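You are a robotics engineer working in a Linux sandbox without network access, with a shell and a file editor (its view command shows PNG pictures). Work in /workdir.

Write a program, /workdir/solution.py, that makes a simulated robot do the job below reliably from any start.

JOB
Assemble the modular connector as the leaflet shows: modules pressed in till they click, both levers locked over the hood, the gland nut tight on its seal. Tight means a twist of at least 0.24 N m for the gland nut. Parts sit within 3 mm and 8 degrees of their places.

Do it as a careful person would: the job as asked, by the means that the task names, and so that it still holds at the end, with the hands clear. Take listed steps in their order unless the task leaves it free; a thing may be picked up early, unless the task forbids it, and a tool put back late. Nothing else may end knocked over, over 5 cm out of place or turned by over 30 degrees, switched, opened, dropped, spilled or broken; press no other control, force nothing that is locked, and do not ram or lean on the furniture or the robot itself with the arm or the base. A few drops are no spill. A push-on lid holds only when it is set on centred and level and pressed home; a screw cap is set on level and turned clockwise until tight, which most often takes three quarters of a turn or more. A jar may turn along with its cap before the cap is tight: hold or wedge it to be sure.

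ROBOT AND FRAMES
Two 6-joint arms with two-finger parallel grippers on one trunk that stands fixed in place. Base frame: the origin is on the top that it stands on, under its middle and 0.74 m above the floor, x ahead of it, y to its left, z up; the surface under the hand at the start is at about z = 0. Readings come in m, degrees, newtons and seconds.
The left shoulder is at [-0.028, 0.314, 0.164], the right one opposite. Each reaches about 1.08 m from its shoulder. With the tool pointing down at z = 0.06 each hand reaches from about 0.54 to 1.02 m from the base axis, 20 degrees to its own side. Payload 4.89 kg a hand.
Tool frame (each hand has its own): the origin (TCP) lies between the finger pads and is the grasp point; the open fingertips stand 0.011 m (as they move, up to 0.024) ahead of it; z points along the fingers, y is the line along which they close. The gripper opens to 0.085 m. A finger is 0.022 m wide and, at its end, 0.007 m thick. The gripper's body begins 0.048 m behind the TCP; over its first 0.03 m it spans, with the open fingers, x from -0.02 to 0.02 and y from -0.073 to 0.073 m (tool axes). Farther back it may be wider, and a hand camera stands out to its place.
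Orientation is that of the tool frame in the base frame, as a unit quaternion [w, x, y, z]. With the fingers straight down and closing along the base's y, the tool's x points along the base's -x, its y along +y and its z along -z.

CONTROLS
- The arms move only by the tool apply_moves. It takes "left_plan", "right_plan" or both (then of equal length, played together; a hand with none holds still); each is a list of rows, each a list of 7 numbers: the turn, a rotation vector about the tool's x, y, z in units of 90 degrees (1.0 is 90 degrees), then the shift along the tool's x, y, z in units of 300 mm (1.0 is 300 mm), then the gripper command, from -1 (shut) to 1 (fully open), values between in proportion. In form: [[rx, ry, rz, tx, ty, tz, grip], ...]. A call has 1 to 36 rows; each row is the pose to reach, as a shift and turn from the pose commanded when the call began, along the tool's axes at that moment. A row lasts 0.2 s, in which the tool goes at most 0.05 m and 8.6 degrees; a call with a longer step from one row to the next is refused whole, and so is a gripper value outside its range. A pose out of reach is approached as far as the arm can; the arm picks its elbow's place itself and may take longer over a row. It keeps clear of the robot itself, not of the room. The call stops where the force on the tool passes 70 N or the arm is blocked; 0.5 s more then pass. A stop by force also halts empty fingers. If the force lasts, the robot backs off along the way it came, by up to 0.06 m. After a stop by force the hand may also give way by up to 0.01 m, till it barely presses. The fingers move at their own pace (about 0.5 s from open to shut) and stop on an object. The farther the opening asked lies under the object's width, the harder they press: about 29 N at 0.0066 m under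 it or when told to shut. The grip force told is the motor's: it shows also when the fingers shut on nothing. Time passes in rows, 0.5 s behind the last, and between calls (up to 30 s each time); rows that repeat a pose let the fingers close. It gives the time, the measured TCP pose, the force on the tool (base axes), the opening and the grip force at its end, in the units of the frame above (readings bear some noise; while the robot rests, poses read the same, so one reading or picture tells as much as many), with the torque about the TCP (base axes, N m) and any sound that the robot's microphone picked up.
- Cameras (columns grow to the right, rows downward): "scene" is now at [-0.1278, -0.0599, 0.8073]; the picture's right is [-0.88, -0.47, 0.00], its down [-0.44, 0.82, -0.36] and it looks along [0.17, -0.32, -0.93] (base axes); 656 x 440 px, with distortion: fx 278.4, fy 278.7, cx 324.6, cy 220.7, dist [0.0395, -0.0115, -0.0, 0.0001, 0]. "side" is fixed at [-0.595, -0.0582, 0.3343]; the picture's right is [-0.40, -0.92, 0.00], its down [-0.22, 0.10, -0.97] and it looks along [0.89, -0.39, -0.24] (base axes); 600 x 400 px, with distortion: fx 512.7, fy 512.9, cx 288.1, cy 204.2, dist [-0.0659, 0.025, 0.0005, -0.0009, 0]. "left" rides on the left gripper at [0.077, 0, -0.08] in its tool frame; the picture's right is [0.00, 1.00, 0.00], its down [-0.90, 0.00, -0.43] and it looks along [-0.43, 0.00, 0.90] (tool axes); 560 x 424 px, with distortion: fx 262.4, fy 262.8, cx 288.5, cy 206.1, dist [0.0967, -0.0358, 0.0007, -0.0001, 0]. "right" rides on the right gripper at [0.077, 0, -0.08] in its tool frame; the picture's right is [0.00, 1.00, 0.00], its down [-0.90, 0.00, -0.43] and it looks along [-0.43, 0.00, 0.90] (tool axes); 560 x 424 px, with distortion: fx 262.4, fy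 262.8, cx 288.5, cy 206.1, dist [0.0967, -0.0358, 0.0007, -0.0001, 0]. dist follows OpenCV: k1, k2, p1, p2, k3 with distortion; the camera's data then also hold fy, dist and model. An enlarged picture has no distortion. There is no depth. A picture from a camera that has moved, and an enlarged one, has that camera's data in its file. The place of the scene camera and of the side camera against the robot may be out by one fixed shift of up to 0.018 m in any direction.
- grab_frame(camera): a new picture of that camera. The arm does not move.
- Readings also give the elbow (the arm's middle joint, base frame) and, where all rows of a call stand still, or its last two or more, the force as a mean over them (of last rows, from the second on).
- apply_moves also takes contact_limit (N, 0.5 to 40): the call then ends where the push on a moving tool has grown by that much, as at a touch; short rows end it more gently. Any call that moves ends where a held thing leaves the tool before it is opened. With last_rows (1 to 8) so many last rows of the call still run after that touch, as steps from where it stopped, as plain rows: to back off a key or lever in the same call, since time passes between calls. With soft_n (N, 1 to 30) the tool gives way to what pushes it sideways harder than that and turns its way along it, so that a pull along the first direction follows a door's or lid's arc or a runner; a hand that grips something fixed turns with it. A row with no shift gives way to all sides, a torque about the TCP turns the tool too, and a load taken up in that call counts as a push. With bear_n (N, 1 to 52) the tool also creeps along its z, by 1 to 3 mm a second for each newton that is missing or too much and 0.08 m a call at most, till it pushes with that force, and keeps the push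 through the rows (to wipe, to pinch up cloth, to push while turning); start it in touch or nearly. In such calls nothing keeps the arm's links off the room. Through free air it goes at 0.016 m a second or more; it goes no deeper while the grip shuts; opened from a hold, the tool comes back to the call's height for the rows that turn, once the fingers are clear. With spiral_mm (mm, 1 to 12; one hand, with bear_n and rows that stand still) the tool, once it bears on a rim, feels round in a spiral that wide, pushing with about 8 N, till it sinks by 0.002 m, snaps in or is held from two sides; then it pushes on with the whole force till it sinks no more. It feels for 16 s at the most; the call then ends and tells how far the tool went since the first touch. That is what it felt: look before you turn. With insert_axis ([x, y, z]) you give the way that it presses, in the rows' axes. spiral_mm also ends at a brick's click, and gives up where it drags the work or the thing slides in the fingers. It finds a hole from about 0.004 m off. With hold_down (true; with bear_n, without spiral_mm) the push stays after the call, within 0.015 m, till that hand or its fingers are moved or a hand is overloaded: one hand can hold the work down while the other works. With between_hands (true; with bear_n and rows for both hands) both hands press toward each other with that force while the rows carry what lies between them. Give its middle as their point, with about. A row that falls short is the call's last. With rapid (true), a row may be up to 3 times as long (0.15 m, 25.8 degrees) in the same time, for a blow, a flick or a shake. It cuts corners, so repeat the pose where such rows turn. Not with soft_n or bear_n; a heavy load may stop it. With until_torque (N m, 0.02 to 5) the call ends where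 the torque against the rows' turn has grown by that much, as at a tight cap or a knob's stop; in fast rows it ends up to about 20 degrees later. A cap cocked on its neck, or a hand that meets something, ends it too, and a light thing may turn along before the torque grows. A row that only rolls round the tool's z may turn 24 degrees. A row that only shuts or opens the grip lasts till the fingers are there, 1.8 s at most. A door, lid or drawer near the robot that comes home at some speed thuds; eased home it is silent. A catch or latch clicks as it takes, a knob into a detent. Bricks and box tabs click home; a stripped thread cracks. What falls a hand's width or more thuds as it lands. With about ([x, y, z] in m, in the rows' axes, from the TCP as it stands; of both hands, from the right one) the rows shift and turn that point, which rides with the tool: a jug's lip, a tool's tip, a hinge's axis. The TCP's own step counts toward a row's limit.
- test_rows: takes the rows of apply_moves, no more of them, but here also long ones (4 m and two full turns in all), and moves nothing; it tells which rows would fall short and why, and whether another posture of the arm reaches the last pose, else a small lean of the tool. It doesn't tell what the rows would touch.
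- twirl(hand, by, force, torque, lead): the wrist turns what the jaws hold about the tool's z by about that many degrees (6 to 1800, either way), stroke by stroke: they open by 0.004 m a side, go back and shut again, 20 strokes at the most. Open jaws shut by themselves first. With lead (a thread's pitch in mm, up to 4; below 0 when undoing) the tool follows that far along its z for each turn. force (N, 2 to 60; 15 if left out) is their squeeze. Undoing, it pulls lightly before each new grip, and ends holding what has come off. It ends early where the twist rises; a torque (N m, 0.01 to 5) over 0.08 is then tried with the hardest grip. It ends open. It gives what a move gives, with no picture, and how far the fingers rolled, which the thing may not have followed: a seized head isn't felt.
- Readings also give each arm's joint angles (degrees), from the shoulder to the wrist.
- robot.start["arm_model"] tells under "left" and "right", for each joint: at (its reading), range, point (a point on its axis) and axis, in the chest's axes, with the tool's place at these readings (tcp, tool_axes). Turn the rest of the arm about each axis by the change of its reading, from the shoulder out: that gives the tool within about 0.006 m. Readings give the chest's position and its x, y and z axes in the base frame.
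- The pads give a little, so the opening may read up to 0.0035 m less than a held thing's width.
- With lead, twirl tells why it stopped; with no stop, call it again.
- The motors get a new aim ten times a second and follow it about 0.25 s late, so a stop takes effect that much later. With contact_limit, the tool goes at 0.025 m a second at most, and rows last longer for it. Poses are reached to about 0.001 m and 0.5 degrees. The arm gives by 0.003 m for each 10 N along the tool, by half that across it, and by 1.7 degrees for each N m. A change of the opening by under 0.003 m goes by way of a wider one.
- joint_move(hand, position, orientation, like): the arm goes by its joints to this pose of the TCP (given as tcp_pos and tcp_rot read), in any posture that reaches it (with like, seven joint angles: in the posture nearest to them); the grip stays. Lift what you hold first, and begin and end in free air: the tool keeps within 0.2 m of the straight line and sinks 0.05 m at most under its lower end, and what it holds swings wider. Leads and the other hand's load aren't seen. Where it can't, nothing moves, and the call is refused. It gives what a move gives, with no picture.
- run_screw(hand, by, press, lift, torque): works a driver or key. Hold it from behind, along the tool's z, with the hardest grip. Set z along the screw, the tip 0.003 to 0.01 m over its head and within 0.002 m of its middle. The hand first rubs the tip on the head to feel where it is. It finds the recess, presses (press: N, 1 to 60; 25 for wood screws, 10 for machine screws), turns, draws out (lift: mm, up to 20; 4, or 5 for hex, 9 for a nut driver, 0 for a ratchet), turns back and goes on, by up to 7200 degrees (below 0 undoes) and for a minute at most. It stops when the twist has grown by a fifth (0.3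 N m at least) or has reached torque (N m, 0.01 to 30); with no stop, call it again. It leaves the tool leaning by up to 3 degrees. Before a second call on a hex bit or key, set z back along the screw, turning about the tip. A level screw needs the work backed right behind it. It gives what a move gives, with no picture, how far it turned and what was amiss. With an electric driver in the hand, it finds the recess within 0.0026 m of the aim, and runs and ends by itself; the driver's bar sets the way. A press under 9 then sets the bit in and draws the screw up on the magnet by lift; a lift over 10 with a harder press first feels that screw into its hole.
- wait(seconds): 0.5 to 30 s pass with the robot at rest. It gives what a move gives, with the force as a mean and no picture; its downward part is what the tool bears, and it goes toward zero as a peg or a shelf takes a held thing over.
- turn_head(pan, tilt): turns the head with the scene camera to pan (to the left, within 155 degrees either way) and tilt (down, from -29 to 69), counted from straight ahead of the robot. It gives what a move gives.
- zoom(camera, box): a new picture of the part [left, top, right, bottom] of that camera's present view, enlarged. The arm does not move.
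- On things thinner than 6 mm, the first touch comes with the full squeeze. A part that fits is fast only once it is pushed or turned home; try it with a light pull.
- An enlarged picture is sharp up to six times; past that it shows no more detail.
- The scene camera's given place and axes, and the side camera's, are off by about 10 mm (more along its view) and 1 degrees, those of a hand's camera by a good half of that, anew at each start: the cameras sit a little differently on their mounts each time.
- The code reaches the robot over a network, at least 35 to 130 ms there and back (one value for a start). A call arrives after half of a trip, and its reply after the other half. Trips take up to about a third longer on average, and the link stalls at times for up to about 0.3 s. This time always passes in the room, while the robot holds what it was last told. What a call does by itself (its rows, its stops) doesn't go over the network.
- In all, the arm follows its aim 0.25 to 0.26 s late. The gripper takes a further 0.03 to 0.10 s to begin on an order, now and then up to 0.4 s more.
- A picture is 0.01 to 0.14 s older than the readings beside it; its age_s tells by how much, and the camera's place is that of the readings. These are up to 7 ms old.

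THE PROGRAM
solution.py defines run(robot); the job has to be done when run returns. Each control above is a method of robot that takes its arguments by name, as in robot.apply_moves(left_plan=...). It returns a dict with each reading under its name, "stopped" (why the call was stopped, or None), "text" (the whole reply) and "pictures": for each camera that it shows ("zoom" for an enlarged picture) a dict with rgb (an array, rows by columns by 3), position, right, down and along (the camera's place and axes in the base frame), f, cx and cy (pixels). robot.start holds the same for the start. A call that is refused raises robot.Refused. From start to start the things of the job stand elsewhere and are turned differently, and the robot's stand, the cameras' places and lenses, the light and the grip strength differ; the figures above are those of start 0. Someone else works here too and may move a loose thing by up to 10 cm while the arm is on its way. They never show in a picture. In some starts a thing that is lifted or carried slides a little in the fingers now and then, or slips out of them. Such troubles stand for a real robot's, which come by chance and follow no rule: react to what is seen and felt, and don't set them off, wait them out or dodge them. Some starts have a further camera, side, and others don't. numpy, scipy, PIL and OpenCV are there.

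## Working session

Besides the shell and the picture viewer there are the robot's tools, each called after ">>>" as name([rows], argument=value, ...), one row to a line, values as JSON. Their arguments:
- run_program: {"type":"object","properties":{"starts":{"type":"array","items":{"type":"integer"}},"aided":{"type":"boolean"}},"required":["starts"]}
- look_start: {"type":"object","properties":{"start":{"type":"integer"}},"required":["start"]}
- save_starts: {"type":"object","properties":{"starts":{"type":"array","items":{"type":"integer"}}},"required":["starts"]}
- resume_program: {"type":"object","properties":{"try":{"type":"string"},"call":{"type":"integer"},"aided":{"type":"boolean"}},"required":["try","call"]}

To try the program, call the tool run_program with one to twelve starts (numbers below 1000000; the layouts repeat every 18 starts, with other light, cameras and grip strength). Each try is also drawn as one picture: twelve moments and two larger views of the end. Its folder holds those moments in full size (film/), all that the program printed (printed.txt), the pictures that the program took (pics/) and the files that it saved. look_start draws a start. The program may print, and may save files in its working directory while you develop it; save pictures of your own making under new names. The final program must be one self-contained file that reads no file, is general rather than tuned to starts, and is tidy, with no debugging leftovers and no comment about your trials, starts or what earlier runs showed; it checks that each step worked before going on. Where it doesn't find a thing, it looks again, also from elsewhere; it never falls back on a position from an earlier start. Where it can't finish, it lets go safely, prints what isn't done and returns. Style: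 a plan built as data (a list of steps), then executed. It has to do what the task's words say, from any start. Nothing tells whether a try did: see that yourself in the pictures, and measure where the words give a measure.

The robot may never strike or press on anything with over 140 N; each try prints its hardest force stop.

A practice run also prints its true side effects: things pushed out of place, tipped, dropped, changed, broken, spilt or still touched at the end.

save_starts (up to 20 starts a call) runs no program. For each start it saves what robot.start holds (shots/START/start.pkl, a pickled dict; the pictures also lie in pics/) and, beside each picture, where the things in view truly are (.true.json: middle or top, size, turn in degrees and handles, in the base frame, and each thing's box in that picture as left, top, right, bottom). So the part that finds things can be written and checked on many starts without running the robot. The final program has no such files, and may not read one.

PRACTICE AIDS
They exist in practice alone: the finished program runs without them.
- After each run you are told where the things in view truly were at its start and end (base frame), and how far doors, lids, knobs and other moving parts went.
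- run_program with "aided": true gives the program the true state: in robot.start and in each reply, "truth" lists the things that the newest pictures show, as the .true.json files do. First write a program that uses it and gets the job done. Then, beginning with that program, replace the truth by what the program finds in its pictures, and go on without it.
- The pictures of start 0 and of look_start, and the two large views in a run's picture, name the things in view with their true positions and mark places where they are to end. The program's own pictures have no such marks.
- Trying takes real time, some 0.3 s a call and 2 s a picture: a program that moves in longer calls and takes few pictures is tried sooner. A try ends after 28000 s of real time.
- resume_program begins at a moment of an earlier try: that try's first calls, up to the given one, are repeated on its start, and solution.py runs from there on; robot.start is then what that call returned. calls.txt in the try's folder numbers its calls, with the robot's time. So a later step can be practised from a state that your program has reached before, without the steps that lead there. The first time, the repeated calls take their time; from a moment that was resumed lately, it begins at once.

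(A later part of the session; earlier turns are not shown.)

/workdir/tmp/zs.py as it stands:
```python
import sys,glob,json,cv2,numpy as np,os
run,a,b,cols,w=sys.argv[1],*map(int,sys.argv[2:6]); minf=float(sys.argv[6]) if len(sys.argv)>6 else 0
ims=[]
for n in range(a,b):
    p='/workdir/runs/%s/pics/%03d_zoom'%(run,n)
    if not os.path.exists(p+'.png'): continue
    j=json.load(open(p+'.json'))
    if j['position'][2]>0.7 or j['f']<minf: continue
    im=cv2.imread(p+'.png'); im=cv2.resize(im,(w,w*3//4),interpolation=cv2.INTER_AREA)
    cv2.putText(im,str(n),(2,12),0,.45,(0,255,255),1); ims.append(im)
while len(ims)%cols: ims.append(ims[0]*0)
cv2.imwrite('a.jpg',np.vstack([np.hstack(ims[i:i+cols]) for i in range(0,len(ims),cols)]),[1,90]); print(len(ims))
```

```bash
cd /workdir; cat src/60_handling.py; cat tmp/fz9.py tmp/fz10.py
```

```text
# ---------------------------------------------------------------- taking and moving parts

STEEPEST = 66     # how far from straight down the tool may point to take or leave a part


@dataclass
class Take:
    """One way to pick up a part."""
    cost: float
    arm: Arm
    grip: Grip
    twin: np.ndarray
    hold: np.ndarray
    opening: float
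    room: float
    goal: np.ndarray = None     # where the part goes: its seat, or its pose on the table

    def tool(self, part_pose):
        return part_pose @ self.twin @ self.hold


def crowding(room):
    return np.clip(1 - room / 0.025, 0, 1)


def slant_of(tools):
    return 180 - tilt_of(tools)


def over_the_table(tools, width):
    """Whether the tool points well down, closes about level, and keeps the pinching fingers off the table."""
    fingers, askew = finger_spheres(width), abs(tools[..., 2, 1])
    lowest = (carry(tools, fingers[:, :3])[..., 2] - fingers[:, 3]).min(-1)
    return (slant_of(tools) < STEEPEST) & (askew < askew.min() + 0.15) & (lowest > 0.002)


def takes(arm, part, pose, grip, holds, flaws=(0,)):
    """The ways in which the arm can get these holds of a part at that pose."""
    twins = part.shape.twins
    tools = (pose @ twins)[:, None] @ holds
    pairs = np.argwhere(over_the_table(tools, grip.width))
    tools = tools[tuple(pairs.T)]
    found = []
    for margin, cost in ((0.024, 0), (0.011, 0.6)) if len(pairs) else ():
        room = arm.room_for(tools, grip.width + margin, [part])
        costs = cost + crowding(room) + (slant_of(tools) / 60) ** 2 + arm.effort(tools)
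        found += [Take(costs[k] + flaws[j], arm, grip, twins[i], holds[j], grip.width + margin, room[k])
                  for k, (i, j) in enumerate(pairs) if room[k] > 0]
    return found


def direct_takes(cell, part, pose):
    """The ways to bring a part from that pose straight to its seat, the best first."""
    grip = part.shape.grips[0]
    flips = HALF_TURNS if len(part.seats) == 1 else HALF_TURNS[:1]
    found = []
    for arm, hold in itertools.product(cell.arms, shift(x=part.aside) @ flips @ grip.hold()):
        tools = cell.housing.pose @ part.seats @ hold
        room = arm.room_for(tools, grip.width + 0.016, cell.assembly + [part])
        room[arm.chain.stance(tools)[:, 1] < 0.28] = -1
        if room.max() > 0:
            for take in takes(arm, part, pose, grip, hold[None]):
                take.cost += 2 * crowding(room.max())
                take.goal, take.room = part.seats[room.argmax()], min(take.room, room.max() + 0.012)
                found.append(take)
    return sorted((take for take in found if take.cost < 6), key=lambda take: take.cost)


def rest_for(shape, hold):
    """The most upright way to rest in which a hold can leave a part, if there is one."""
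    for poses in (rest @ shape.twins for rest in shape.rests):
        slants = slant_of(poses @ hold) + 180 * (abs((poses @ hold)[:, 2, 1]) > 0.2)
        if slants.min() < STEEPEST:
            return shape.laid(poses[slants.argmin()])
    return None


@cache
def sound_holds(shape):
    """For each grip, and each lean about the line between the fingers: the holds that bite well, and their flaws."""
    sheet = np.array([(x, 0, z) for x in range(-30, 31) for z in range(-30, 31)]) * MM
    offsets = shift(*np.array([(x, 0, z) for x in range(-6, 7) for z in range(-4, 9)]).T * 0.0015)
    found = []
    for rank, grip in enumerate(shape.grips):
        under, over = (carry(grip.frame, sheet + (grip.width / 2 + y * MM) * Y) for y in (-0.3, 0.6))
        face = under[(clearance(shape.solids, under[:, None]) < 0) & (clearance(shape.solids, over[:, None]) > 0)]
        tip = np.array([0, grip.width / 2, fingertip(grip.width), 0])
        hand = np.vstack([LINK_SPHERES[4] + [0, 0, 0, 0.005], finger_spheres(grip.width + 0.011),
                          *[beads([-12.5, 1, z], [12.5, 1, z], 0, 9) + tip for z in range(1, -30, -3)]])
        for lean in range(-180, 180, 10):
            if (rest := rest_for(shape, grip.hold(lean))) is None:
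                continue
            holds = grip.hold(lean) @ offsets
            x, _, z = np.moveaxis(carry(inv(holds), face) - tip[:3], -1, 0)
            bite = np.array([norm(face[pad].std(0)) if pad.any() else 0 for pad in (abs(x) < 0.01) & (z < -0.001)])
            flaws = 0.3 * rank + 400 * (0.0055 - bite).clip(0) + 20 * norm(offsets[:, :3, 3])
            sound = ((bite > 0.002) & over_the_table(rest @ holds, grip.width)
                     & (clearance(shape.solids + shape.clutter, carry(holds, hand[:, :3]), hand[:, 3]) > 0))
            if order := [k for k in np.argsort(flaws) if sound[k]]:
                found.append((grip, holds[order], flaws[order]))
    return found


def leaning_takes(cell, part, pose, upright_only=False):
    """The best way to pick up a part for each arm, grip and lean."""
    for grip, holds, flaws in sound_holds(part.shape):
        usable = np.flatnonzero(over_the_table((pose @ part.shape.twins)[:, None] @ holds, grip.width).any(0))
        if len(usable) and not (upright_only and slant_of(holds[0]) > 55):
            few = usable[np.unique(np.geomspace(1, len(usable), 6).round().astype(int) - 1)]
            for arm in cell.arms:
                yield from sorted(takes(arm, part, pose, grip, holds[few], flaws[few]), key=lambda take: take.cost)[:1]


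def free_spots(cell, part, slanting):
    """Clear places on the table, the handiest first; for a slanting tool, near by and far from all tall things."""
    spots = table_places(cell, 0.015, margin=0.07) + 0.005 * Z
    feet = [foot.at(shift(), 0.035) for foot in cell.feet]
    room = clearance(cell.solids([part]) + feet, spots[:, None], norm(part.shape.corners[:, :2]).max())
    air = clearance(cell.things["leaflet"].solids() + feet, spots[:, None], 0.2)
    costs = 0.5 * norm(spots - cell.housing.centre) - 8 * room
    costs += norm(spots - part.whereabouts) - 3 * air if slanting else norm(spots - 0.25 * X)
    spots, costs = spots[room > 0.015], costs[room > 0.015]
    while len(spots):
        spot = spots[costs.argmin()]
        yield shift(*spot[:2])
        away = norm(spots - spot)
        spots, costs = spots[away > 0.05], (costs + 0.1 * ramp(away, 0.25, 0))[away > 0.05]


def places_for(cell, part, take, rest):
    """Poses on the table in which a take can leave the part, the handiest first."""
    for spot in itertools.islice(free_spots(cell, part, slanting=slant_of(take.hold) > 25), 40):
        goals = spot @ turn(Z, np.arange(0, 360, 15)) @ rest
        room = take.arm.room_for(goals @ take.hold, take.opening, [part])
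        order = np.argsort(crowding(room) + take.arm.effort(goals @ take.hold))
        yield from goals[order[room[order] > 0.008]][:4 if tilt_of(rest) < 30 else None]


def handy(cell, part, pose):
    """Whether a part can be fitted from that pose or, if it lies, be stood up from it."""
    if tilt_of(pose) < 30:
        return any(take.room > 0.012 for take in direct_takes(cell, part, pose))
    return any(True for take in leaning_takes(cell, part, pose, upright_only=True) if take.room > 0.012
               for _ in places_for(cell, part, take, shift()))


def moving_take(cell, part, ways):
    """One of the ways to take a part, with a handy place for it, or at least a more upright or a more open one."""
    options, tried = [], set()
    for take in ways:
        if (rest := rest_for(part.shape, take.hold)) is not None:
            cost = take.cost + (slant_of(rest @ take.hold) / 60) ** 2 + tilt_of(rest) / 8
            options += [(cost, take, rest, True)] * int(tilt_of(rest) < 120) + [(cost + 4, take, rest, False)]
    for _, take, rest, choosy in sorted(options, key=lambda option: option[0]):
        if take.arm.load or approachable(take.arm, take.tool(part.pose)):
            goals = (goal for goal in places_for(cell, part, take, rest) if not repeats(part, goal))
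            if choosy:
                goals = (goal for goal in untried(goals, tried) if handy(cell, part, goal))
            for take.goal in itertools.islice(goals, 8):
                if approachable(take.arm, take.goal @ take.hold):
                    return take
    return None


def repeats(part, pose):
    """Whether the part has been set down much like this before."""
    gaps = (gap(pose, earlier @ part.shape.twins) for earlier in part.left_at)
    return any(((distances < 0.06) & (angles < 50)).any() for distances, angles in gaps)


def untried(poses, tried):
    for pose in poses:
        if (key := tuple(pose.round(3).flat)) not in tried:
            tried.add(key)
            yield pose


def approachable(arm, *tools):
    return all(arm.can_travel(way_in(tool)[0]) for tool in tools)


def pick(cell, part, take):
    arm = take.arm
    arm.opening = take.opening
    arm.travel(way_in(take.tool(part.pose))[0])
    confirm(cell, glance(cell, arm, part.centre), part)
    way = way_in(take.tool(part.pose))
    arm.glide(way[1])
    if arm.glide(way[3], way[4], contact_limit=6):
        raise arm.held_up(f"the fingers met something on the way to the {part.name}")
    arm.set_opening(0)
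    if arm.width > take.grip.width + 0.002:
        arm.play([arm.aim] * 3)
    if not -0.005 < arm.width - take.grip.width < 0.002:
        arm.set_opening(take.opening)
        raise arm.held_up(f"the fingers did not close squarely on the {part.name}")
    arm.load, arm.hold, part.pose = part, take.hold, None
    arm.rise()


def set_down(cell, part, take):
    arm = take.arm
    arm.travel(way_in(take.goal @ arm.hold)[0])
    if check_load(cell, arm):
        if gap(arm.hold, take.hold)[1] > 12:
            raise Setback(f"the {part.name} has swung round in the fingers")
        view = mask_for(cell, hand_view(cell, arm, take.goal[:3, 3], 0.12), cell.housing)
        bare, in_sight = view.share(carry(inv(view.pose), places_around(take.goal[:3, 3], 0.045, 0.005)), "table")
        if (1 - bare) * in_sight > 0.1:
            raise arm.held_up(f"the place for the {part.name} is not clear")
    way = way_in(take.goal @ arm.hold)
    arm.glide(way[3], shift(z=-0.003) @ way[4], contact_limit=3)
    pose = arm.pose @ inv(arm.hold)
    arm.release(take.opening - take.grip.width)
    cell.note(part, part.shape.laid(pose), SIGHTED)
    part.left_at.append(take.goal)
    arm.rise()


def locate(cell, part):
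    if part.pose is not None:
        inspect(cell, part)
    if part.pose is None:
        raise Setback(f"the {part.name} is not where it was")


def loose_parts_near(cell, place, distance):
    parts = [thing for thing in cell.things.values() if thing.shape.grips and thing.pose is not None
             and thing.fitted is None and norm(thing.centre - place) < thing.shape.radius + distance]
    return sorted(parts, key=lambda part: norm(part.centre - place))


def move(cell, part):
    """Put a part in a better place, or else take away a loose neighbour that is in the way of the fingers."""
    for thing in loose_parts_near(cell, part.centre, part.shape.radius + 0.035):
        if thing is not part:
            locate(cell, thing)
        if take := moving_take(cell, thing, leaning_takes(cell, thing, thing.pose)):
            pick(cell, thing, take)
            set_down(cell, thing, take)
            return
    raise Setback(f"there is no way to move the {part.name}")


def bring_in_reach(cell, part):
    """Move and stand up a part until it can go straight to its seat; returns that way to take it."""
    for _ in range(6):
        locate(cell, part)
        for take in direct_takes(cell, part, part.pose)[:12]:
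            if approachable(take.arm, take.tool(part.pose), cell.housing.pose @ take.goal @ take.hold):
                return take
        move(cell, part)
    raise Setback(f"the {part.name} could not be brought within reach")


def fetch(cell, part, base):
    """Bring a part over its seat on the base. Returns the arm that holds it and the seat's pose."""
    take = bring_in_reach(cell, part)
    arm = take.arm
    pick(cell, part, take)
    arm.travel(way_in(cell.housing.pose @ take.goal @ arm.hold)[0])
    if not check_load(cell, arm) or gap(arm.hold, take.hold)[1] > 12:
        raise Setback(f"the {part.name} has slid in the fingers")
    confirm(cell, glance(cell, arm, base.centre), base)
    return arm, cell.housing.pose @ take.goal
from mock import *
import mock, lib
def setup(i,name,k,xy,yaw):
    T=layout(i); m=Mock(i,T); c=Cell(m); survey(c); p=c.things[name]; sh=p.shape
    order=MODULES+['hood','seal','nut']
    for n in order[:order.index(name)]: prepare(c,n)
    for a in c.arms: a.park()
    m.picks.clear()
    for t in c.things.values(): t.doubt=0.004
    T[name]=p.pose=shift(*xy)@turn(Z,yaw)@sh.laid(sh.rests[k]@shift(*-sh.centre)); p.whereabouts=p.centre
    return c,p,m
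if __name__=='__main__':
    c,p,m=setup(9,'nut',2,(0.25,-0.6),10)
    print({n:(t.centre*1e3).round()[:2].tolist() for n,t in c.things.items()})
    for _ in range(5):
        t=time.time(); move(c,p); print(m.picks[-1],(p.centre*1e3).round(),round(tilt_of(p.pose)),'%.0fs'%(time.time()-t))
        if tilt_of(p.pose)>30:
            for tk in leaning_takes(c,p,p.pose,True):
                rest=rest_for(p.shape,tk.hold); G=list(places_for(c,p,tk,rest))
                print('   ',tk.arm.name,round(tk.cost,2),round(tk.room,3),'slant',round(slant_of(tk.tool(p.pose))),'rest',round(tilt_of(rest)),approachable(tk.arm,tk.tool(p.pose)),len(G),[approachable(tk.arm,g@tk.hold) for g in G[:3]])
from mock import *
def make(seed):
    d=np.random.default_rng(seed+5000); i=int(d.integers(18)); T=layout(i); name=[MODULES[int(d.integers(4))],'hood','seal','nut'][seed%4]
    m=Mock(i,T); c=Cell(m); survey(c); p=c.things[name]; sh=p.shape
    order=MODULES+['hood','seal','nut']
    for n in order[:order.index(name)]: prepare(c,n)
    for a in sorted(c.arms,key=lambda a:a.stance[0]): a.park()
    m.picks.clear()
    for t in c.things.values(): t.doubt=0.004
    rests=list(sh.rests)+([END_FOR_END] if sh is MODULE else []); k=int(d.integers(1,len(rests)))
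    while True:
        xy=p.centre[:2]+d.normal(0,0.07,2)
        P=shift(*xy)@turn(Z,d.uniform(0,360))@sh.laid(rests[k]@shift(*-sh.centre))
        pts=carry(P,np.vstack([sh.corners,sh.edges.points,sh.centre])); cl=clearance(c.solids([p])+c.feet,pts)
        if cl>0 and c.table.distance(pts).max()<0: break
    T[name]=p.pose=P; p.whereabouts=p.centre
    near=min([(clearance(o.solids(),pts),o.name) for o in c.things.values() if o is not p]+[(clearance(c.feet,pts),'feet')])
    return c,p,m,'%d L%d %s k%d %s %.0f'%(seed,i,name[:5],k,near[1][:5],near[0]*1e3)
def one(seed):
    c,p,m,tag=make(seed); t=time.time()
    try: bring_in_reach(c,p); r='ok'
    except Setback as e: r='FAIL '+str(e)
    print(tag,r,'n=%d'%len(m.picks),' '.join(x[:4]+x[x.index('@'):] for x in m.picks),'%.0fs'%(time.time()-t),flush=True)
if __name__=='__main__':
    for s in map(int,sys.argv[1:]): one(s)
```

```bash
cd /workdir/tmp; python3 zs.py 039_start502 227 262 4 400
```

```text
8
```

View /workdir/tmp/a.jpg

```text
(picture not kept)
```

```bash
cd /workdir; cat src/30_arm.py
```

```text
# ---------------------------------------------------------------- moving an arm

OPEN = 0.085
CRUISE = 0.085      # on its way, nothing of the hand or its load comes lower than this
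LEEWAY = 0.012      # spare room kept on the way
SHYNESS = 0.021     # the robot stops by itself when it comes nearer than this to its own body
GIVE = np.array([0.2, 0.2, 0.5]) * MM     # how far the arm yields to each newton
PARKED = np.array([-160, 0.40, 0.42, 0, 0, 0])
EFFORT = np.array([0.008, 1, 1, 0.005, 0.005, 0.003])     # weighs the parts of a stance against each other


def way_in(goal):
    """Poses from a hover down to the goal: half along the tool at first, straight down at last."""
    slant = Z - goal[..., :3, 2]
    slant = slant / np.maximum(slant[..., 2:], 0.5)
    rise = np.multiply.outer(np.clip(CRUISE + 0.05 - goal[..., 2, 3], 0.05, CRUISE), [1, 0.7, 0.4, 0.2, 0])
    offset = (rise - rise[..., 3:4]).clip(0)[..., None] * slant[..., None, :]
    return shift(offset[..., 0], offset[..., 1], rise) @ goal[..., None, :, :]


def eased(rows):
    """Shares of a move that takes so many rows at full speed, starting and ending gently."""
    steps = np.array([0.3, 0.65] * int(rows > 2) + [1] * int(np.ceil(rows) - 1) + [0.65, 0.3, 0.08, 0.01])
    return np.cumsum(steps) / steps.sum()


class Arm:
    def __init__(self, cell, name):
        self.cell, self.name = cell, name
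        self.chain = Chain(cell.readings["arm_model"][name], cell.readings["chest position"])
        self.camera = Camera(name, cell.readings["pictures"][name])
        self.aim, self.aim_variance = self.pose, 4.0
        self.opening = min(self.width, OPEN)
        self.load, self.hold = None, None     # the part in the fingers, and the tool's pose in its frame
        self.hover = None                     # where the last journey ended
        self.trail = []                       # the stances by which it came from its parking place
        self.snags = []                       # poses at which it was held up

    def reading(self, what):
        return self.cell.readings[f"{self.name}_{what}"]

    @property
    def pose(self):
        w, x, y, z = self.reading("tcp_rot")
        pose = shift(*self.reading("tcp_pos"))
        pose[:3, :3] = Rotation.from_quat([x, y, z, w]).as_matrix()
        return pose

    @property
    def stance(self):
        return self.chain.stance(self.pose)

    @property
    def width(self):
        return self.reading("grip_width")

    @property
    def force(self):
        return np.array(self.reading("contact_force"))

    @property
    def other(self):
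        return next(arm for arm in self.cell.arms if arm is not self)

    # -- free space

    def room(self, stances, width, ignore=(), travelling=False):
        """The spare room around the arm in each stance; below zero the stance is ruled out."""
        stances = np.asarray(stances, float)
        valid = self.chain.within_range(stances)
        spare = np.full(valid.shape, -1.0)
        if not valid.any():
            return spare
        hand = finger_spheres(width)
        if travelling and self.load:
            corners = carry(inv(self.hold), self.load.shape.corners[:16])
            hand = np.vstack([hand, np.c_[corners, np.full(len(corners), 0.002)]])
        links = self.chain.links(stances[valid]) + [(carry(self.chain.pose(stances[valid]), hand[:, :3]), hand[:, 3])]
        centres, radii = joined(links)
        moving = len(LINK_SPHERES[0])
        other = joined(self.other.chain.links(self.other.stance if travelling else PARKED))
        lowest = (centres[..., 2] - radii * np.where(radii > 0.01, 1.2, 1))[..., moving:].min(-1)
        margins = [clearance(MAST, centres[:, moving:], radii[moving:]) - 0.007,
                   clearance(self.cell.solids(ignore), centres[:, 6:], radii[6:] + (radii[6:] * 0.2).clip(0, 0.004)),
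                   spacing(centres, radii, *other) - SHYNESS,
                   spacing(*joined(links[3:]), *joined(links[:2])) - SHYNESS,
                   spacing(links[4][0][:, 4:], links[4][1][4:], *links[2]) - 0.014,
                   np.where(lowest > 0.001, 1, -1)]
        if travelling:
            margins.append(np.maximum(lowest - CRUISE + 0.02, 0.05 * (lowest - 0.02)))
            margins += [0.15 * norm((stances[valid] - self.chain.stance(snag)) * EFFORT) for snag in self.snags]
        if travelling and self.load:     # a part is carried over the table, well inside its edge
            margins.append(np.maximum(-0.09 * self.cell.table.distance(centres[:, -1]), 0.003))
        spare[valid] = np.min(margins, 0)
        return spare

    def can_swing(self, stances):
        """Whether the shoulder, which sweeps low over the table, can come round to each stance."""
        swings, shoulder, now = np.arange(-168, 169, 3), LINK_SPHERES[0][6:], self.stance[0]
        centres = carry(self.chain.root @ turn(Z, swings), shoulder[:, :3])
        blocked = swings[clearance(self.cell.solids(), centres, shoulder[:, 3]) < 0.006]
        low, high = blocked[blocked < now - 6].max(initial=-180), blocked[blocked > now + 6].min(initial=180)
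        return (low < stances[..., 0]) & (stances[..., 0] < high)

    def room_for(self, goals, width, ignore=()):
        """The spare room on the way in to each goal."""
        stances = self.chain.stance(goals)
        spare = np.where(self.can_swing(stances), self.room(stances, width, ignore), -1)
        hopeful = spare > 0
        if hopeful.any():
            spare[hopeful] = self.room_along(way_in(goals[hopeful]), width, ignore)
        return spare

    def room_along(self, poses, width, ignore=()):
        stances = self.chain.stance(poses)
        smooth = abs(np.diff(stances, axis=-2)).max((-1, -2)) < 45
        return np.where(smooth, self.room(stances, width, ignore).min(-1), -1)

    def effort(self, goals):
        """The cost of going to each goal; it is high where the arm was held up before."""
        snags = sum((distance < 0.12) & (angle < 12) for distance, angle in (gap(snag, goals) for snag in self.snags))
        return 0.2 * norm((self.chain.stance(goals) - self.stance) * EFFORT) + 1.5 * snags ** 2

    def route(self, goal):
        """Stances that lead through free space to a goal stance, with as much leeway as can be had; or None."""
        ways = (self.route_with(leeway, goal) for leeway in (LEEWAY, 0.005, 0.002) if self.can_swing(goal))
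        return next((way for way in ways if way is not None), None)

    def route_with(self, leeway, goal):
        ends = np.array([self.stance, goal])
        slack = self.room(ends, self.width, travelling=True).clip(None, leeway) - 0.002
        places = self.chain.pose(ends)[:, :3, 3]

        def passable(a, b):
            stances = np.linspace(a, b, int(self.rows_between(a, b) * 3) + 2)
            away = norm(self.chain.pose(stances)[:, None, :3, 3] - places)
            wanted = (np.where(away < 0.03, slack, slack.clip(-0.02)) + 0.08 * away).min(-1).clip(None, leeway)
            return (self.room(stances, self.width, travelling=True) >= wanted).all()

        if passable(*ends):
            return ends
        trees = [[ends[0]]], [[ends[1]]]
        for stance in self.stopovers(ends, leeway):
            reached = []
            for tree in trees:
                nearest = sorted(tree[:-1], key=lambda branch: norm((branch[-1] - stance) * EFFORT))[:2]
                branch = next((branch for branch in nearest + tree[-1:] if passable(branch[-1], stance)), None)
                if branch:
                    tree.append(branch + [stance])
                    reached.append(branch)
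            if len(reached) == 2:
                way, rest = [ends[0]], reached[0][1:] + [stance] + reached[1][::-1]
                while rest:
                    far = next(k for k in reversed(range(len(rest))) if k == 0 or passable(way[-1], rest[k]))
                    way, rest = way + [rest[far]], rest[far + 1:]
                return np.array(way)
        return None

    def stopovers(self, ends, leeway):
        """Free stances to try between two others: above them, ever farther afield, and back the way it came."""
        dice, count = np.random.default_rng(0), 200
        above = [np.minimum(ends * [1, 1, 1, lean, lean, 1] + [0, 0, lift, 0, 0, 0], [180, reach, 0.5, 90, 90, 180])
                 for lift, lean, reach in ((0.05, 1, 0.8), (0.05, 0, 0.4), (0.25, 0, 0.65))]
        shares = dice.uniform(-0.5, 1.5, (count, 1)).clip(0, 1)
        scatter = dice.normal(0, [25, 0.2, 0.2, 20, 20, 60], (count, 6)) * np.linspace(0.3, 1, count)[:, None]
        scatter[:, 2] = abs(scatter[:, 2])
        stances = np.vstack([*above, ends[0] + shares * (ends[1] - ends[0]) + scatter])
        return [*stances[self.room(stances, self.width, travelling=True) > leeway][:70], *self.trail[::-1]]

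    def rows_between(self, a, b):
        poses = self.chain.pose(np.linspace(a, b, 21))
        distance, angle = gap(poses[:-1], poses[1:])
        return 20 * max(distance.max() / 0.045, angle.max() / 8.2)

    def can_travel(self, goal):
        self.other.park()
        return self.route(self.chain.stance(goal)) is not None

    # -- moves

    def play(self, poses, **options):
        """Go through the poses, one a row. Returns why the move was stopped, if it was."""
        poses = np.asarray(poses)
        while len(poses):
            while np.greater(gap(self.aim, poses[0]), (0.048, 8.4)).any():
                poses = np.concatenate([blend(self.aim, poses[0], [0.5]), poses])
            count = min([36, len(poses), *np.flatnonzero(gap(self.aim, poses)[1] > 165)])
            steps, last = inv(self.aim) @ poses[:count], poses[count - 1]
            rows = np.c_[rotvec(steps) / 90, steps[:, :3, 3] / 0.3, np.full(count, 2 * self.opening / OPEN - 1)]
            stopped = self.cell.call("apply_moves", **{self.name + "_plan": rows.tolist()}, **options)["stopped"]
            distance, angle = np.minimum(gap(last, self.pose), np.multiply(gap(last, self.aim), 0.9))
            strayed = distance > 0.012 or angle > 4
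            self.track(last, restart=bool(stopped) or strayed or "bear_n" in options)
            self.check_grip()
            if stopped and "left the tool" in stopped:     # also said of what shut fingers merely touched
                count = max(1, gap(self.aim, poses[:count])[0].argmin())
            elif stopped and options:
                return stopped
            elif stopped or strayed and "bear_n" not in options:
                self.snags.append(last)
                raise self.held_up(stopped or "it fell short")
            poses = poses[count:]
        return None

    def held_up(self, reason):
        self.snags.append(self.pose)
        return Setback(f"the {self.name} arm was held up: {reason}")

    def track(self, goal, restart):
        """Rows count from the commanded pose, which is not reported; it is filtered from the readings."""
        moved = gap(self.aim, goal)[0]
        if restart:
            self.aim, self.aim_variance = shift(*-self.force * GIVE) @ self.pose, 4.0
        elif norm(self.force) < 4 and moved > 0.003:
            variance = self.aim_variance + (3 * moved) ** 2
            gain = variance / (variance + 0.25)
            self.aim, self.aim_variance = blend(goal, self.pose, gain), variance * (1 - gain)
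        else:
            self.aim = goal

    def check_grip(self):
        if self.load and self.width < min(grip.width for grip in self.load.shape.grips) - 0.008:
            lost, self.load = self.load, None
            lost.whereabouts = self.pose[:3, 3]
            raise Setback(f"the {lost.name} slipped out of the fingers")

    def glide(self, *goals, pace=0.03, **options):
        """Go in straight lines through the goals."""
        poses = []
        for a, b in zip((self.aim, *goals), goals):
            distance, angle = gap(a, b)
            poses += list(blend(a, b, eased(max(distance / pace, angle / 8))))
        return self.play(poses, **options)

    def trim(self, goal):
        """Take up the last millimetre by which the hand has missed a goal."""
        miss = (goal - self.pose)[:3, 3]
        if norm(miss[:2]) > 0.3 * MM:
            self.play([shift(*miss[:2].clip(-0.002, 0.002)) @ self.aim] * 2)

    def travel(self, goal):
        stances = self.route(self.chain.stance(goal))
        if stances is None:
            raise Setback(f"the {self.name} arm has no free way")
        self.hover, self.trail = None, self.trail + list(stances[:-1].copy())
        stances[0] = self.chain.stance(self.aim)
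        self.play(self.chain.pose(np.vstack([a + np.outer(eased(self.rows_between(a, b)), b - a)
                                             for a, b in zip(stances, stances[1:])])))
        self.hover = goal

    def set_opening(self, opening):
        if abs(opening - self.opening) > 0.001:
            self.opening = opening
            self.play([self.aim] * 2)

    def bear(self, force, rows, **options):
        return self.play([self.aim] * rows, bear_n=force, **options)

    def release(self, margin=0.012):
        self.load = None
        self.set_opening(min(self.width + margin, OPEN))

    def rise(self):
        if self.hover is not None and (climb := (self.hover - self.aim)[:3, 3])[2] > 0.005:
            self.glide(shift(z=min(climb[2], 0.02)) @ self.aim, shift(*climb) @ self.aim)

    def park(self):
        if norm((self.stance - PARKED) * EFFORT) > 0.02:
            self.travel(self.chain.pose(PARKED))
        self.trail = []
```

```bash
cd /workdir; cat src/70_steps.py src/90_run.py; cat tmp/mock.py
```

```text
# ---------------------------------------------------------------- the steps of the job

TIGHT = 0.38     # N m on the nut: the 0.24 that is asked for, and a margin for the sensor's noise
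NUT_HOME = 0.103     # the height at which it then stands
SLOT_WALL = Grip(90, 0.003, 0.042)


def go_over(cell, tools, opening, landmark, onward=shift()):
    """Have a hand above one of these poses, given in the housing's frame, with room to move onward from it.

    Returns the arm and that pose.
    """
    arm, poses = cell.working_arm, cell.housing.pose @ tools
    distances, angles = gap(arm.pose, poses)
    if distances.min() < 0.03:
        return arm, poses[angles.argmin()]
    options = []
    for arm in cell.arms:
        room = np.min([arm.room_for(goals, opening, cell.assembly) for goals in (poses, onward @ poses)], 0)
        options += [(cost, arm, tool) for cost, tool in zip((crowding(room) + arm.effort(poses))[room > 0],
                                                            tools[room > 0])]
    for _, arm, tool in sorted(options, key=lambda option: option[0]):
        if approachable(arm, cell.housing.pose @ tool):
            arm.opening = OPEN
            arm.travel(way_in(cell.housing.pose @ tool)[0])
            confirm(cell, glance(cell, arm, landmark.centre), landmark)
            return arm, cell.housing.pose @ tool
    raise Setback("the connector cannot be reached")


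def workable(cell, pose, leeway):
    """Whether the hands could get at the seats and the levers with that much to spare, were the housing at a pose."""
    parts = [thing for thing in cell.things.values() if thing.shape.grips]
    works = [(way_in(part.seats @ shift(x=part.aside) @ HALF_TURNS @ part.shape.grips[0].hold()), 0.05)
             for part in parts if len(part.seats) == 1]
    works += [(np.array([stroke[::3] for _, stroke in lever_strokes(side)]), 0) for side in (0, 1)]
    arms = [arm for arm in cell.arms if norm((arm.chain.base - pose[:3, 3])[:2]) > 0.33]
    return all(any(arm.room_along(pose @ ways, width, parts + [cell.housing]).max() > leeway for arm in arms)
               for ways, width in works)


def make_room(cell, _=None):
    """If the housing stands too cramped, slide it by as little as will do, holding the wall between its last slots."""
    housing = cell.housing
    if len(cell.assembly) > 3 or workable(cell, housing.pose, 0.002):
        return
    plate = carry(housing.pose, np.array([(x, y, 5) for x in range(-95, 96, 10) for y in range(-60, 61, 10)]) * MM)
    slides = [shift(*offset) for offset in sorted(places_around(0 * X, 0.11, 0.01), key=norm)
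              if clearance(cell.solids(cell.assembly) + cell.feet, plate + offset) > 0]
    slide = next((slide for leeway in (0.02, 0.009) for slide in slides
                  if workable(cell, slide @ housing.pose, leeway)), None)
    if slide is None:
        if workable(cell, housing.pose, 0):
            return
        raise Setback("there is no room to work on the housing")
    holds = np.array([shift(x=0.018) @ SLOT_WALL.hold(lean) @ flip for lean in (-20, 0, 20) for flip in HALF_TURNS])
    arm, tool = go_over(cell, holds, 0.011, housing, onward=slide)
    arm.set_opening(0.011)
    arm.glide(*way_in(tool)[3:], contact_limit=6)
    if gap(arm.pose, tool)[0] > 0.003:
        raise arm.held_up("the fingers did not go into the housing's slots")
    arm.set_opening(0)
    arm.glide(slide @ arm.aim, pace=0.002, contact_limit=40)
    arm.hover = arm.pose @ inv(tool) @ arm.hover
    arm.glide(arm.pose)
    arm.release(0.008)
    arm.rise()
    survey(cell)
    if not workable(cell, housing.pose, 0):
        raise Setback("the housing still stands too cramped")


def prepare(cell, name):
    part = cell.things[name]
    if part.fitted is None:
        if part.pose is None or tilt_of(part.pose) > 30 or not direct_takes(cell, part, part.pose):
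            bring_in_reach(cell, part)


def put_in_place(cell, part, base, force=0):
    """Fetch a part, lower it into its seat on the base, push it down and let go."""
    arm, seat = fetch(cell, part, base)
    tool = seat @ arm.hold
    above = shift(z=part.rim + 0.002) @ tool
    arm.glide(shift(z=0.012) @ above)
    if not arm.glide(above, contact_limit=5):
        arm.trim(above)
    arm.bear(5, 6 + round(part.rim / 0.003))
    if (arm.pose - tool)[2, 3] > part.slack:
        arm.bear(8, 3, spiral_mm=3)
    if not -0.006 < (arm.pose - tool)[2, 3] < part.slack:
        raise Setback(f"the {part.name} did not go into its place")
    if force:
        arm.bear(force, 10)
    arm.release()
    part.fitted = inv(cell.housing.pose) @ seat
    cell.note(part, seat, MEASURED)
    return arm


def not_fitted(part, trouble):
    part.fitted = None
    return Setback(f"the {part.name} {trouble}")


def check_seated(cell, arm, part, base):
    """Rise, and see that the part sits where it belongs on its base."""
    arm.rise()
    view = glance(cell, arm, base.centre)
    confirm(cell, view, base)
    pose = fit([mask_for(cell, view, part)], part, part.pose, ON_TABLE / 10, 0.003)
    if edge_score(view, part, pose) < 0.45 or gap(pose, part.pose)[0] > 0.002:
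        raise not_fitted(part, "does not sit in its place")


def push_home(cell, part, base, forces):
    """Push on a part's top with shut fingers, harder if need be, and check by its height that it is home."""
    on_top = Grip(part.shape.grips[0].yaw, 0, part.shape.corners[:, 2].max())
    pushes = part.fitted @ shift(x=part.aside) @ part.shape.twins @ on_top.hold()
    arm, tool = go_over(cell, pushes, 0, base)
    arm.glide(shift(z=0.025) @ tool)
    arm.set_opening(0)
    arm.glide(shift(z=0.001) @ tool, contact_limit=8)
    for force in forces:
        arm.bear(force, 8)
        if (proud := (arm.pose - tool)[2, 3]) < 0.001:
            break
    arm.rise()
    if abs(proud) > 0.002:
        raise not_fitted(part, "is not home")


def fit_module(cell, name):
    part = cell.things[name]
    if part.fitted is None:
        put_in_place(cell, part, cell.housing, force=25)
    push_home(cell, part, cell.housing, forces=(25, 45))


def fit_hood(cell, name):
    part = cell.things[name]
    if part.fitted is None:
        check_seated(cell, put_in_place(cell, part, cell.housing), part, cell.housing)


def lever_strokes(side):
    """Rows of tool poses, in the housing's frame, in which shut fingers lift a lever's handle along its arc.

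    The track, in mm, is that of the fingertips' inner edge. The tool leans outward so as to wedge
    under the handle, and may roll to one side to keep the arm clear.
    """
    track = [(84, 90), (84, 65), (84, 40), (82, 17), (78, 17), (75.5, 17.5)]
    for angle in np.arange(4, 51, 3):
        overlap, bearing = 9 - 0.1 * angle, np.radians(2.5 + angle)
        track.append((30.9 + 46 * np.cos(bearing) - 0.26 * overlap, 23.2 + 46 * np.sin(bearing) - 0.97 * overlap))
    x, z = np.array(track + [(56, 56), (53, 56)]).T * MM
    lean = np.minimum(7.5 * np.arange(len(x)), 15)
    for roll, flip in itertools.product(range(-30, 31, 10), HALF_TURNS):
        edge = HALF_TURNS[side] @ shift(x, 0, z + 0.1 * MM * abs(roll)) @ turn(Y, lean) @ turn(X, roll)
        yield roll, edge @ shift(0.011, 0, fingertip(0)) @ DOWN @ flip


def lock_lever(cell, side):
    options = []
    for arm, (roll, stroke) in itertools.product(cell.arms, lever_strokes(side)):
        room = arm.room_along(cell.housing.pose @ stroke, 0, cell.assembly)
        if room > 0:
            options.append((crowding(room) + abs(roll) / 30 + arm.effort(cell.housing.pose @ stroke[2]), arm, stroke))
    for _, arm, stroke in sorted(options, key=lambda option: option[0]):
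        if arm.can_travel(cell.housing.pose @ stroke[0]):
            break
    else:
        for part in loose_parts_near(cell, carry(cell.housing.pose @ HALF_TURNS[side], 0.1 * X[None])[0], 0.04):
            locate(cell, part)
            move(cell, part)
        raise Setback("a lever cannot be reached")
    arm.opening = OPEN
    arm.travel(cell.housing.pose @ stroke[0])
    confirm(cell, glance(cell, arm, cell.housing.centre), cell.housing)
    stroke = cell.housing.pose @ stroke
    arm.set_opening(0)
    arm.glide(stroke[2])
    if arm.glide(stroke[3], contact_limit=6):
        raise arm.held_up("the fingers met something beside the lever")
    stopped = arm.play(stroke[4:15], contact_limit=20) or arm.play(stroke[15:], contact_limit=7)
    left = gap(arm.pose, stroke[-1])[0]
    arm.glide(stroke[1], stroke[0])
    if not stopped or not 0.002 < left < 0.008:
        raise Setback("the lever did not stop in its locked place")


def fit_seal(cell, name):
    part, hood = cell.things[name], cell.things["hood"]
    if part.fitted is None:
        check_seated(cell, put_in_place(cell, part, hood), part, hood)


def free_turn(cell, arm, tool, sign):
    """How far the open hand can turn one way about its axis."""
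    angles = np.arange(0, 340, 10)
    stances = arm.chain.stance(tool @ turn(Z, sign * angles))
    stances[:, 5] = np.unwrap(stances[:, 5], period=360)
    blocked = np.flatnonzero(arm.room(stances, 0.046, cell.assembly) < 0.008)
    return angles[max(blocked[0] - 1, 0)] if len(blocked) else angles[-1]


def fit_nut(cell, name):
    """Set the nut on its thread and turn it, stroke by stroke, until the wrist feels the twist asked for."""
    part, hood = cell.things[name], cell.things["hood"]
    if part.fitted is None:
        put_in_place(cell, part, hood)
    arm, tool = go_over(cell, part.fitted @ NUT.twins @ NUT.grips[0].hold(depth=0.0095), 0.046, hood)
    back, forth = -free_turn(cell, arm, tool, -1), free_turn(cell, arm, tool, 1)
    angle, turned, twist = 0, 0, 0
    while twist < TIGHT and turned < 2000 and forth - back > 60:
        begin = angle - (angle - back) // 60 * 60
        arm.set_opening(0.046)
        arm.glide(tool @ turn(Z, angle))
        arm.play(tool @ turn(Z, angle + (begin - angle) * eased((angle - begin) / 8)))
        arm.trim(tool)
        arm.set_opening(0)
        if not 0.026 < arm.width < 0.036:
            break
        stopped = arm.play(arm.aim @ turn(Z, np.arange(0, forth - begin, 6)), bear_n=5, until_torque=0.25)
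        angle = begin + (yaw_of(inv(tool @ turn(Z, begin)) @ arm.aim) + 10) % 360 - 10
        while stopped and twist < TIGHT and angle < forth:
            arm.play(arm.aim @ turn(Z, [2, 4, 4, 4, 4]))
            angle, twist = angle + 4, arm.reading("moment")[2]
        turned += angle - begin
    arm.set_opening(0.046)
    if twist < TIGHT:
        raise not_fitted(part, "did not become tight")
    part.fitted = shift(z=NUT_HOME) @ turn(Z, yaw_of(part.fitted) - angle)
    push_home(cell, part, hood, forces=(5,))


def withdraw(cell, _=None):
    for arm in cell.arms:
        if arm.load is None and arm.opening < arm.width - 0.004:
            arm.release()
        arm.rise()
        higher = shift(z=np.array([0.02, 0.04, 0.06])) @ arm.aim
        if arm.pose[2, 3] < 0.2 and arm.room_along(higher, arm.width) > 0:
            arm.glide(higher[-1])


def empty_hands(cell, _=None):
    for arm in cell.arms:
        if part := arm.load:
            grip = min(part.shape.grips, key=lambda grip: abs(grip.width - arm.width))
            take = moving_take(cell, part, [Take(0, arm, grip, shift(), arm.hold, grip.width + 0.02, 0)])
            if not take:
                raise Setback(f"there is no place to leave the {part.name}")
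            set_down(cell, part, take)


def stand_clear(cell, _=None):
    for arm in cell.arms:
        arm.park()


# ---------------------------------------------------------------- the plan and its execution

class Cell:
    """The robot and what is known about its surroundings."""

    def __init__(self, robot):
        self.robot, self.readings = robot, dict(robot.start)
        self.things = things_of_the_job()
        self.housing = self.things["housing"]
        self.arms = [Arm(self, "left"), Arm(self, "right")]
        self.camera = Camera("scene", self.readings["pictures"]["scene"])
        self.feet = [MAST[0]] + [solid(ring(76, 0, 200)).at(shift(*arm.chain.base[:2])) for arm in self.arms]
        self.table = solid(ring(48, -1000, 1000))

    def call(self, control, **arguments):
        reply = getattr(self.robot, control)(**arguments)
        self.readings.update(reply)
        return reply

    def note(self, thing, pose, doubt):
        """Record a thing's pose; the pieces of the connector move as one."""
        thing.pose, thing.doubt = pose, doubt
        if doubt < GUESSED:
            thing.whereabouts = thing.centre
        if thing in self.assembly:
            self.housing.pose = pose if thing is self.housing else pose @ inv(thing.fitted)
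            for part in self.assembly[1:]:
                part.pose = self.housing.pose @ part.fitted

    @property
    def missing(self):
        return [thing for thing in self.things.values()
                if thing.pose is None and thing.fitted is None and all(arm.load is not thing for arm in self.arms)]

    @property
    def assembly(self):
        return [self.housing] + [thing for thing in self.things.values() if thing.fitted is not None]

    @property
    def working_arm(self):
        return min(self.arms, key=lambda arm: gap(arm.pose, self.housing.pose)[0])

    def solids(self, ignore=()):
        return [body for thing in self.things.values() if thing.pose is not None and thing not in ignore
                for body in thing.solids()]


MODULES = ["grey module", "orange module", "green module", "blue module"]

# Each step: what it achieves, the action that achieves it, and the action's argument.
PLAN = [
    ("all things found", survey, None),
    ("room to work on the housing", make_room, None),
    *[(f"{name} upright and within reach", prepare, name) for name in MODULES + ["hood", "seal", "nut"]],
    *[(f"{name} clicked into its slot", fit_module, name) for name in MODULES],
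    ("hood on the housing", fit_hood, "hood"),
    ("first lever locked", lock_lever, 0),
    ("second lever locked", lock_lever, 1),
    ("seal in the gland", fit_seal, "seal"),
    ("gland nut tight", fit_nut, "nut"),
    ("hands clear", stand_clear, None),
]
RECOVERY = [withdraw, empty_hands, survey, make_room]
SAFE_STOP = [withdraw, empty_hands, stand_clear]
ATTEMPTS = 14


def carry_out(cell, step):
    """Do one step, with a fresh look at everything after each setback. Returns whether it was achieved."""
    outcome, action, argument = step
    for attempt in range(ATTEMPTS):
        try:
            for remedy in RECOVERY if attempt else ():
                remedy(cell)
            if not (attempt and action in RECOVERY):
                action(cell, argument)
            print("done:", outcome)
            return True
        except Exception as trouble:     # a setback, a refused call or anything unforeseen
            print("setback:", trouble)
    return False


def run(robot):
    cell = Cell(robot)
    left = list(itertools.dropwhile(lambda step: carry_out(cell, step), PLAN))
    for action in SAFE_STOP if left else ():
        try:
            action(cell)
        except Exception as trouble:
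            print("setback:", trouble)
    for outcome, _, _ in left:
        print("NOT DONE:", outcome)
import lib,time
from lib import *
import lay
NAMES={'connector housing':'housing','connector hood':'hood','gland seal':'seal','gland nut':'nut','grey power module':'grey module','orange signal module':'orange module','green data module':'green module','blue air module':'blue module','leaflet':'leaflet','module board':'board'}
def layout(i):
    th={}
    for k in sorted(map(int,os.listdir('/workdir/shots')),reverse=True):
        if k%18==i: th.update(lay.things(k))
    out={}
    for n,t in th.items():
        if n not in NAMES: continue
        P=shift(*t['centre'][:2],t['foot_top_z'][0])@turn(Z,t['yaw'])
        if t['tilt']>45: P=shift(*t['centre'])@turn(Z,t['yaw'])@(turn(Y,90) if t['centre'][2]<0.01 else turn(X,90))@shift(z=-0.021)
        out[NAMES[n]]=P
    out.setdefault('leaflet',shift(-0.166,-0.05)@turn(Z,89)); out.setdefault('board',out['housing']@shift(-0.3 if i in(0,7,9) else -0.22,-0.05 if i in(0,7,9) else 0)); out.setdefault('seal',shift(0.1,0.05))
    return out
class Mock:
    class Refused(Exception): pass
    def __init__(s,i,truth=None):
        s.start=pickle.load(open(f'/workdir/shots/{i if i!=13 else 31}/start.pkl','rb')); s.truth=truth or layout(i); s.i=i
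        s.T={h:rpose(s.start,h) for h in CH}; s.w={h:0.085 for h in CH}; s.t=0; s.calls=0; s.held=None; s.picks=[]; s.turned=0
    def reply(s,stopped=None):
        r={'stopped':stopped,'t':s.t,'text':''}
        for h,T in s.T.items():
            q=Rotation.from_matrix(T[:3,:3]).as_quat(); r.update({h+'_tcp_pos':T[:3,3].tolist(),h+'_tcp_rot':[q[3],*q[:3]],h+'_grip_width':s.w[h],h+'_contact_force':[0,0,0],h+'_moment':[0,0,0.4]})
        return r
    def test_rows(s,**k): return {'text':'every row is in reach'}
    def wait(s,**k): return s.reply()
    def apply_moves(s,left_plan=None,right_plan=None,**k):
        h='left' if left_plan else 'right'; rows=np.array(left_plan or right_plan); assert 1<=len(rows)<=36
        P=np.concatenate([s.T[h][None],s.T[h]@nudge(np.c_[rows[:,3:6]*300,rows[:,:3]*90])]); d,a=gap(P[:-1],P[1:])
        assert d.max()<=0.05 and (a.max()<=8.6 or a.max()<=24 and abs(rows[:,[0,1,3,4,5]]).max()<1e-6),(d.max(),a.max())
        s.T[h]=P[-1]; s.t+=0.2*len(rows)+0.7; s.calls+=1; w=(rows[-1,6]+1)*0.0425; st=None
        if k.get('contact_limit')==7: s.T[h]=blend(P[-2],P[-1],-0.5); st='force'
        if 'bear_n' in k and 'until_torque' not in k:
            if s.held: s.T[h]=shift(z=s.cell.things[s.held[1]].seats[0][2,3]-(s.T[h]@s.held[2])[2,3])@s.T[h]
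            else: s.T[h][2,3]=0.0896 if s.T[h][2,3]<0.12 else 0.1493
        if 'until_torque' in k:
            s.turned+=a.sum(); st='torque' if s.turned>1100 else None
        if s.held and s.held[0]==h:
            s.truth[s.held[1]]=s.T[h]@s.held[2]
            if w>0.001:
                n=s.held[1]; L=s.cell.things[n].shape.laid(s.truth[n])
                if gap(L,s.truth[n])[0]<0.008: s.truth[n]=L
                s.held=None; s.w[h]=w
        else:
            if w<0.001 and s.w[h]>0.001:
                tip=carry(s.T[h],np.array([[x,0,z] for x in(-0.01,0,0.01) for z in (0.021,0.012)]))
                for n,t in s.cell.things.items():
                    if t.shape.grips and (t.fitted is None or n=='nut') and clearance([b.at(s.truth[n]) for b in t.shape.solids],tip)<0.0:
                        rel=inv(s.T[h])@s.truth[n]; s.held=(h,n,rel); w=np.ptp(carry(rel,t.shape.corners if n=='nut' else next(b for b in t.shape.solids[::-1 if n=='hood' and rel[2,3]>0.075 else 1] if b.at(s.truth[n]).distance(tip).min()<0).corners)[:,1]); s.picks.append(f'{h[0]}:{n.split()[0]}@{180-tilt_of(s.T[h]):.0f}' if t.fitted is None else '.')
            s.w[h]=w
        return s.reply(st)
def survey(cell,_=None):
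    cell.robot.cell=cell
    for arm in cell.arms:
        if arm.pose[2,3]<0.34: arm.glide(shift(z=0.34-arm.pose[2,3])@arm.aim)
    for arm in cell.arms: arm.park()
    for n,t in cell.things.items(): t.pose=cell.robot.truth[n]; t.doubt=0.004; t.whereabouts=t.centre
    cell.table=solid(TABLES[cell.robot.i])
TABLES=pickle.load(open('/workdir/tmp/tables.pkl','rb'))
for _i in (14,16): TABLES[_i]=TABLES[min([k for k in TABLES if k not in (14,16)],key=lambda k:gap(layout(k)['leaflet'],layout(_i)['leaflet'])[0])]
def inspect(cell,part,*a): part.pose=cell.robot.truth[part.name]; part.doubt=0.001; part.whereabouts=part.centre
class V:
    pose=shift()
    def share(s,*a): return 1,1
lib.PLAN[0]=('found',survey,None); lib.RECOVERY[2]=lib.survey=survey; lib.ATTEMPTS=1
lib.inspect=inspect; lib.confirm=lib.glance=lambda *a:None; lib.check_load=lambda *a:True; lib.check_seated=lambda c,arm,*a:arm.rise(); lib.hand_view=lib.mask_for=lambda *a:V()
OUT=[]; lib.print=lambda *a:OUT.append(a)
if __name__=='__main__':
  for i in map(int,sys.argv[1:]):
    m=Mock(i); t=time.time(); OUT.clear(); run(m)
    print(i,[str(a[1]) for a in OUT if a[0]=='setback:'],f'cpu {time.time()-t:.0f} sim {m.t:.0f} calls {m.calls}',' '.join(m.picks),flush=True)
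```

```bash
cd /workdir/tmp; python3 zs.py 039_start502 160 215 4 400; grep -n -i "click" ../runs/039_start502/calls.txt | head; ls ../runs/039_start502 ../runs/039_start502/film; sed -n 160,180p ../runs/039_start502/calls.txt | cut -c1-200
```

```text
12
../runs/039_start502:
calls.txt
film
film.png
pics
printed.txt
solution.py

../runs/039_start502/film:
00_0s.png
01_44s.png
02_76s.png
03_125s.png
04_170s.png
05_222s.png
06_289s.png
07_372s.png
08_464s.png
09_640s.png
10_792s.png
11_952s.png
160 532.2 s apply_moves
161 533.8 s apply_moves
162 535.1 s apply_moves
163 537.1 s apply_moves
164 539.3 s apply_moves
165 541.7 s apply_moves
166 543.9 s apply_moves
167 544.0 s zoom
168 546.0 s apply_moves
169 546.1 s zoom
170 547.6 s apply_moves
171 551.2 s apply_moves
172 552.4 s apply_moves
173 555.3 s apply_moves
174 557.7 s apply_moves
175 557.8 s zoom
176 558.0 s zoom
177 559.5 s apply_moves
178 561.0 s apply_moves
179 561.9 s apply_moves
180 565.3 s apply_moves
```

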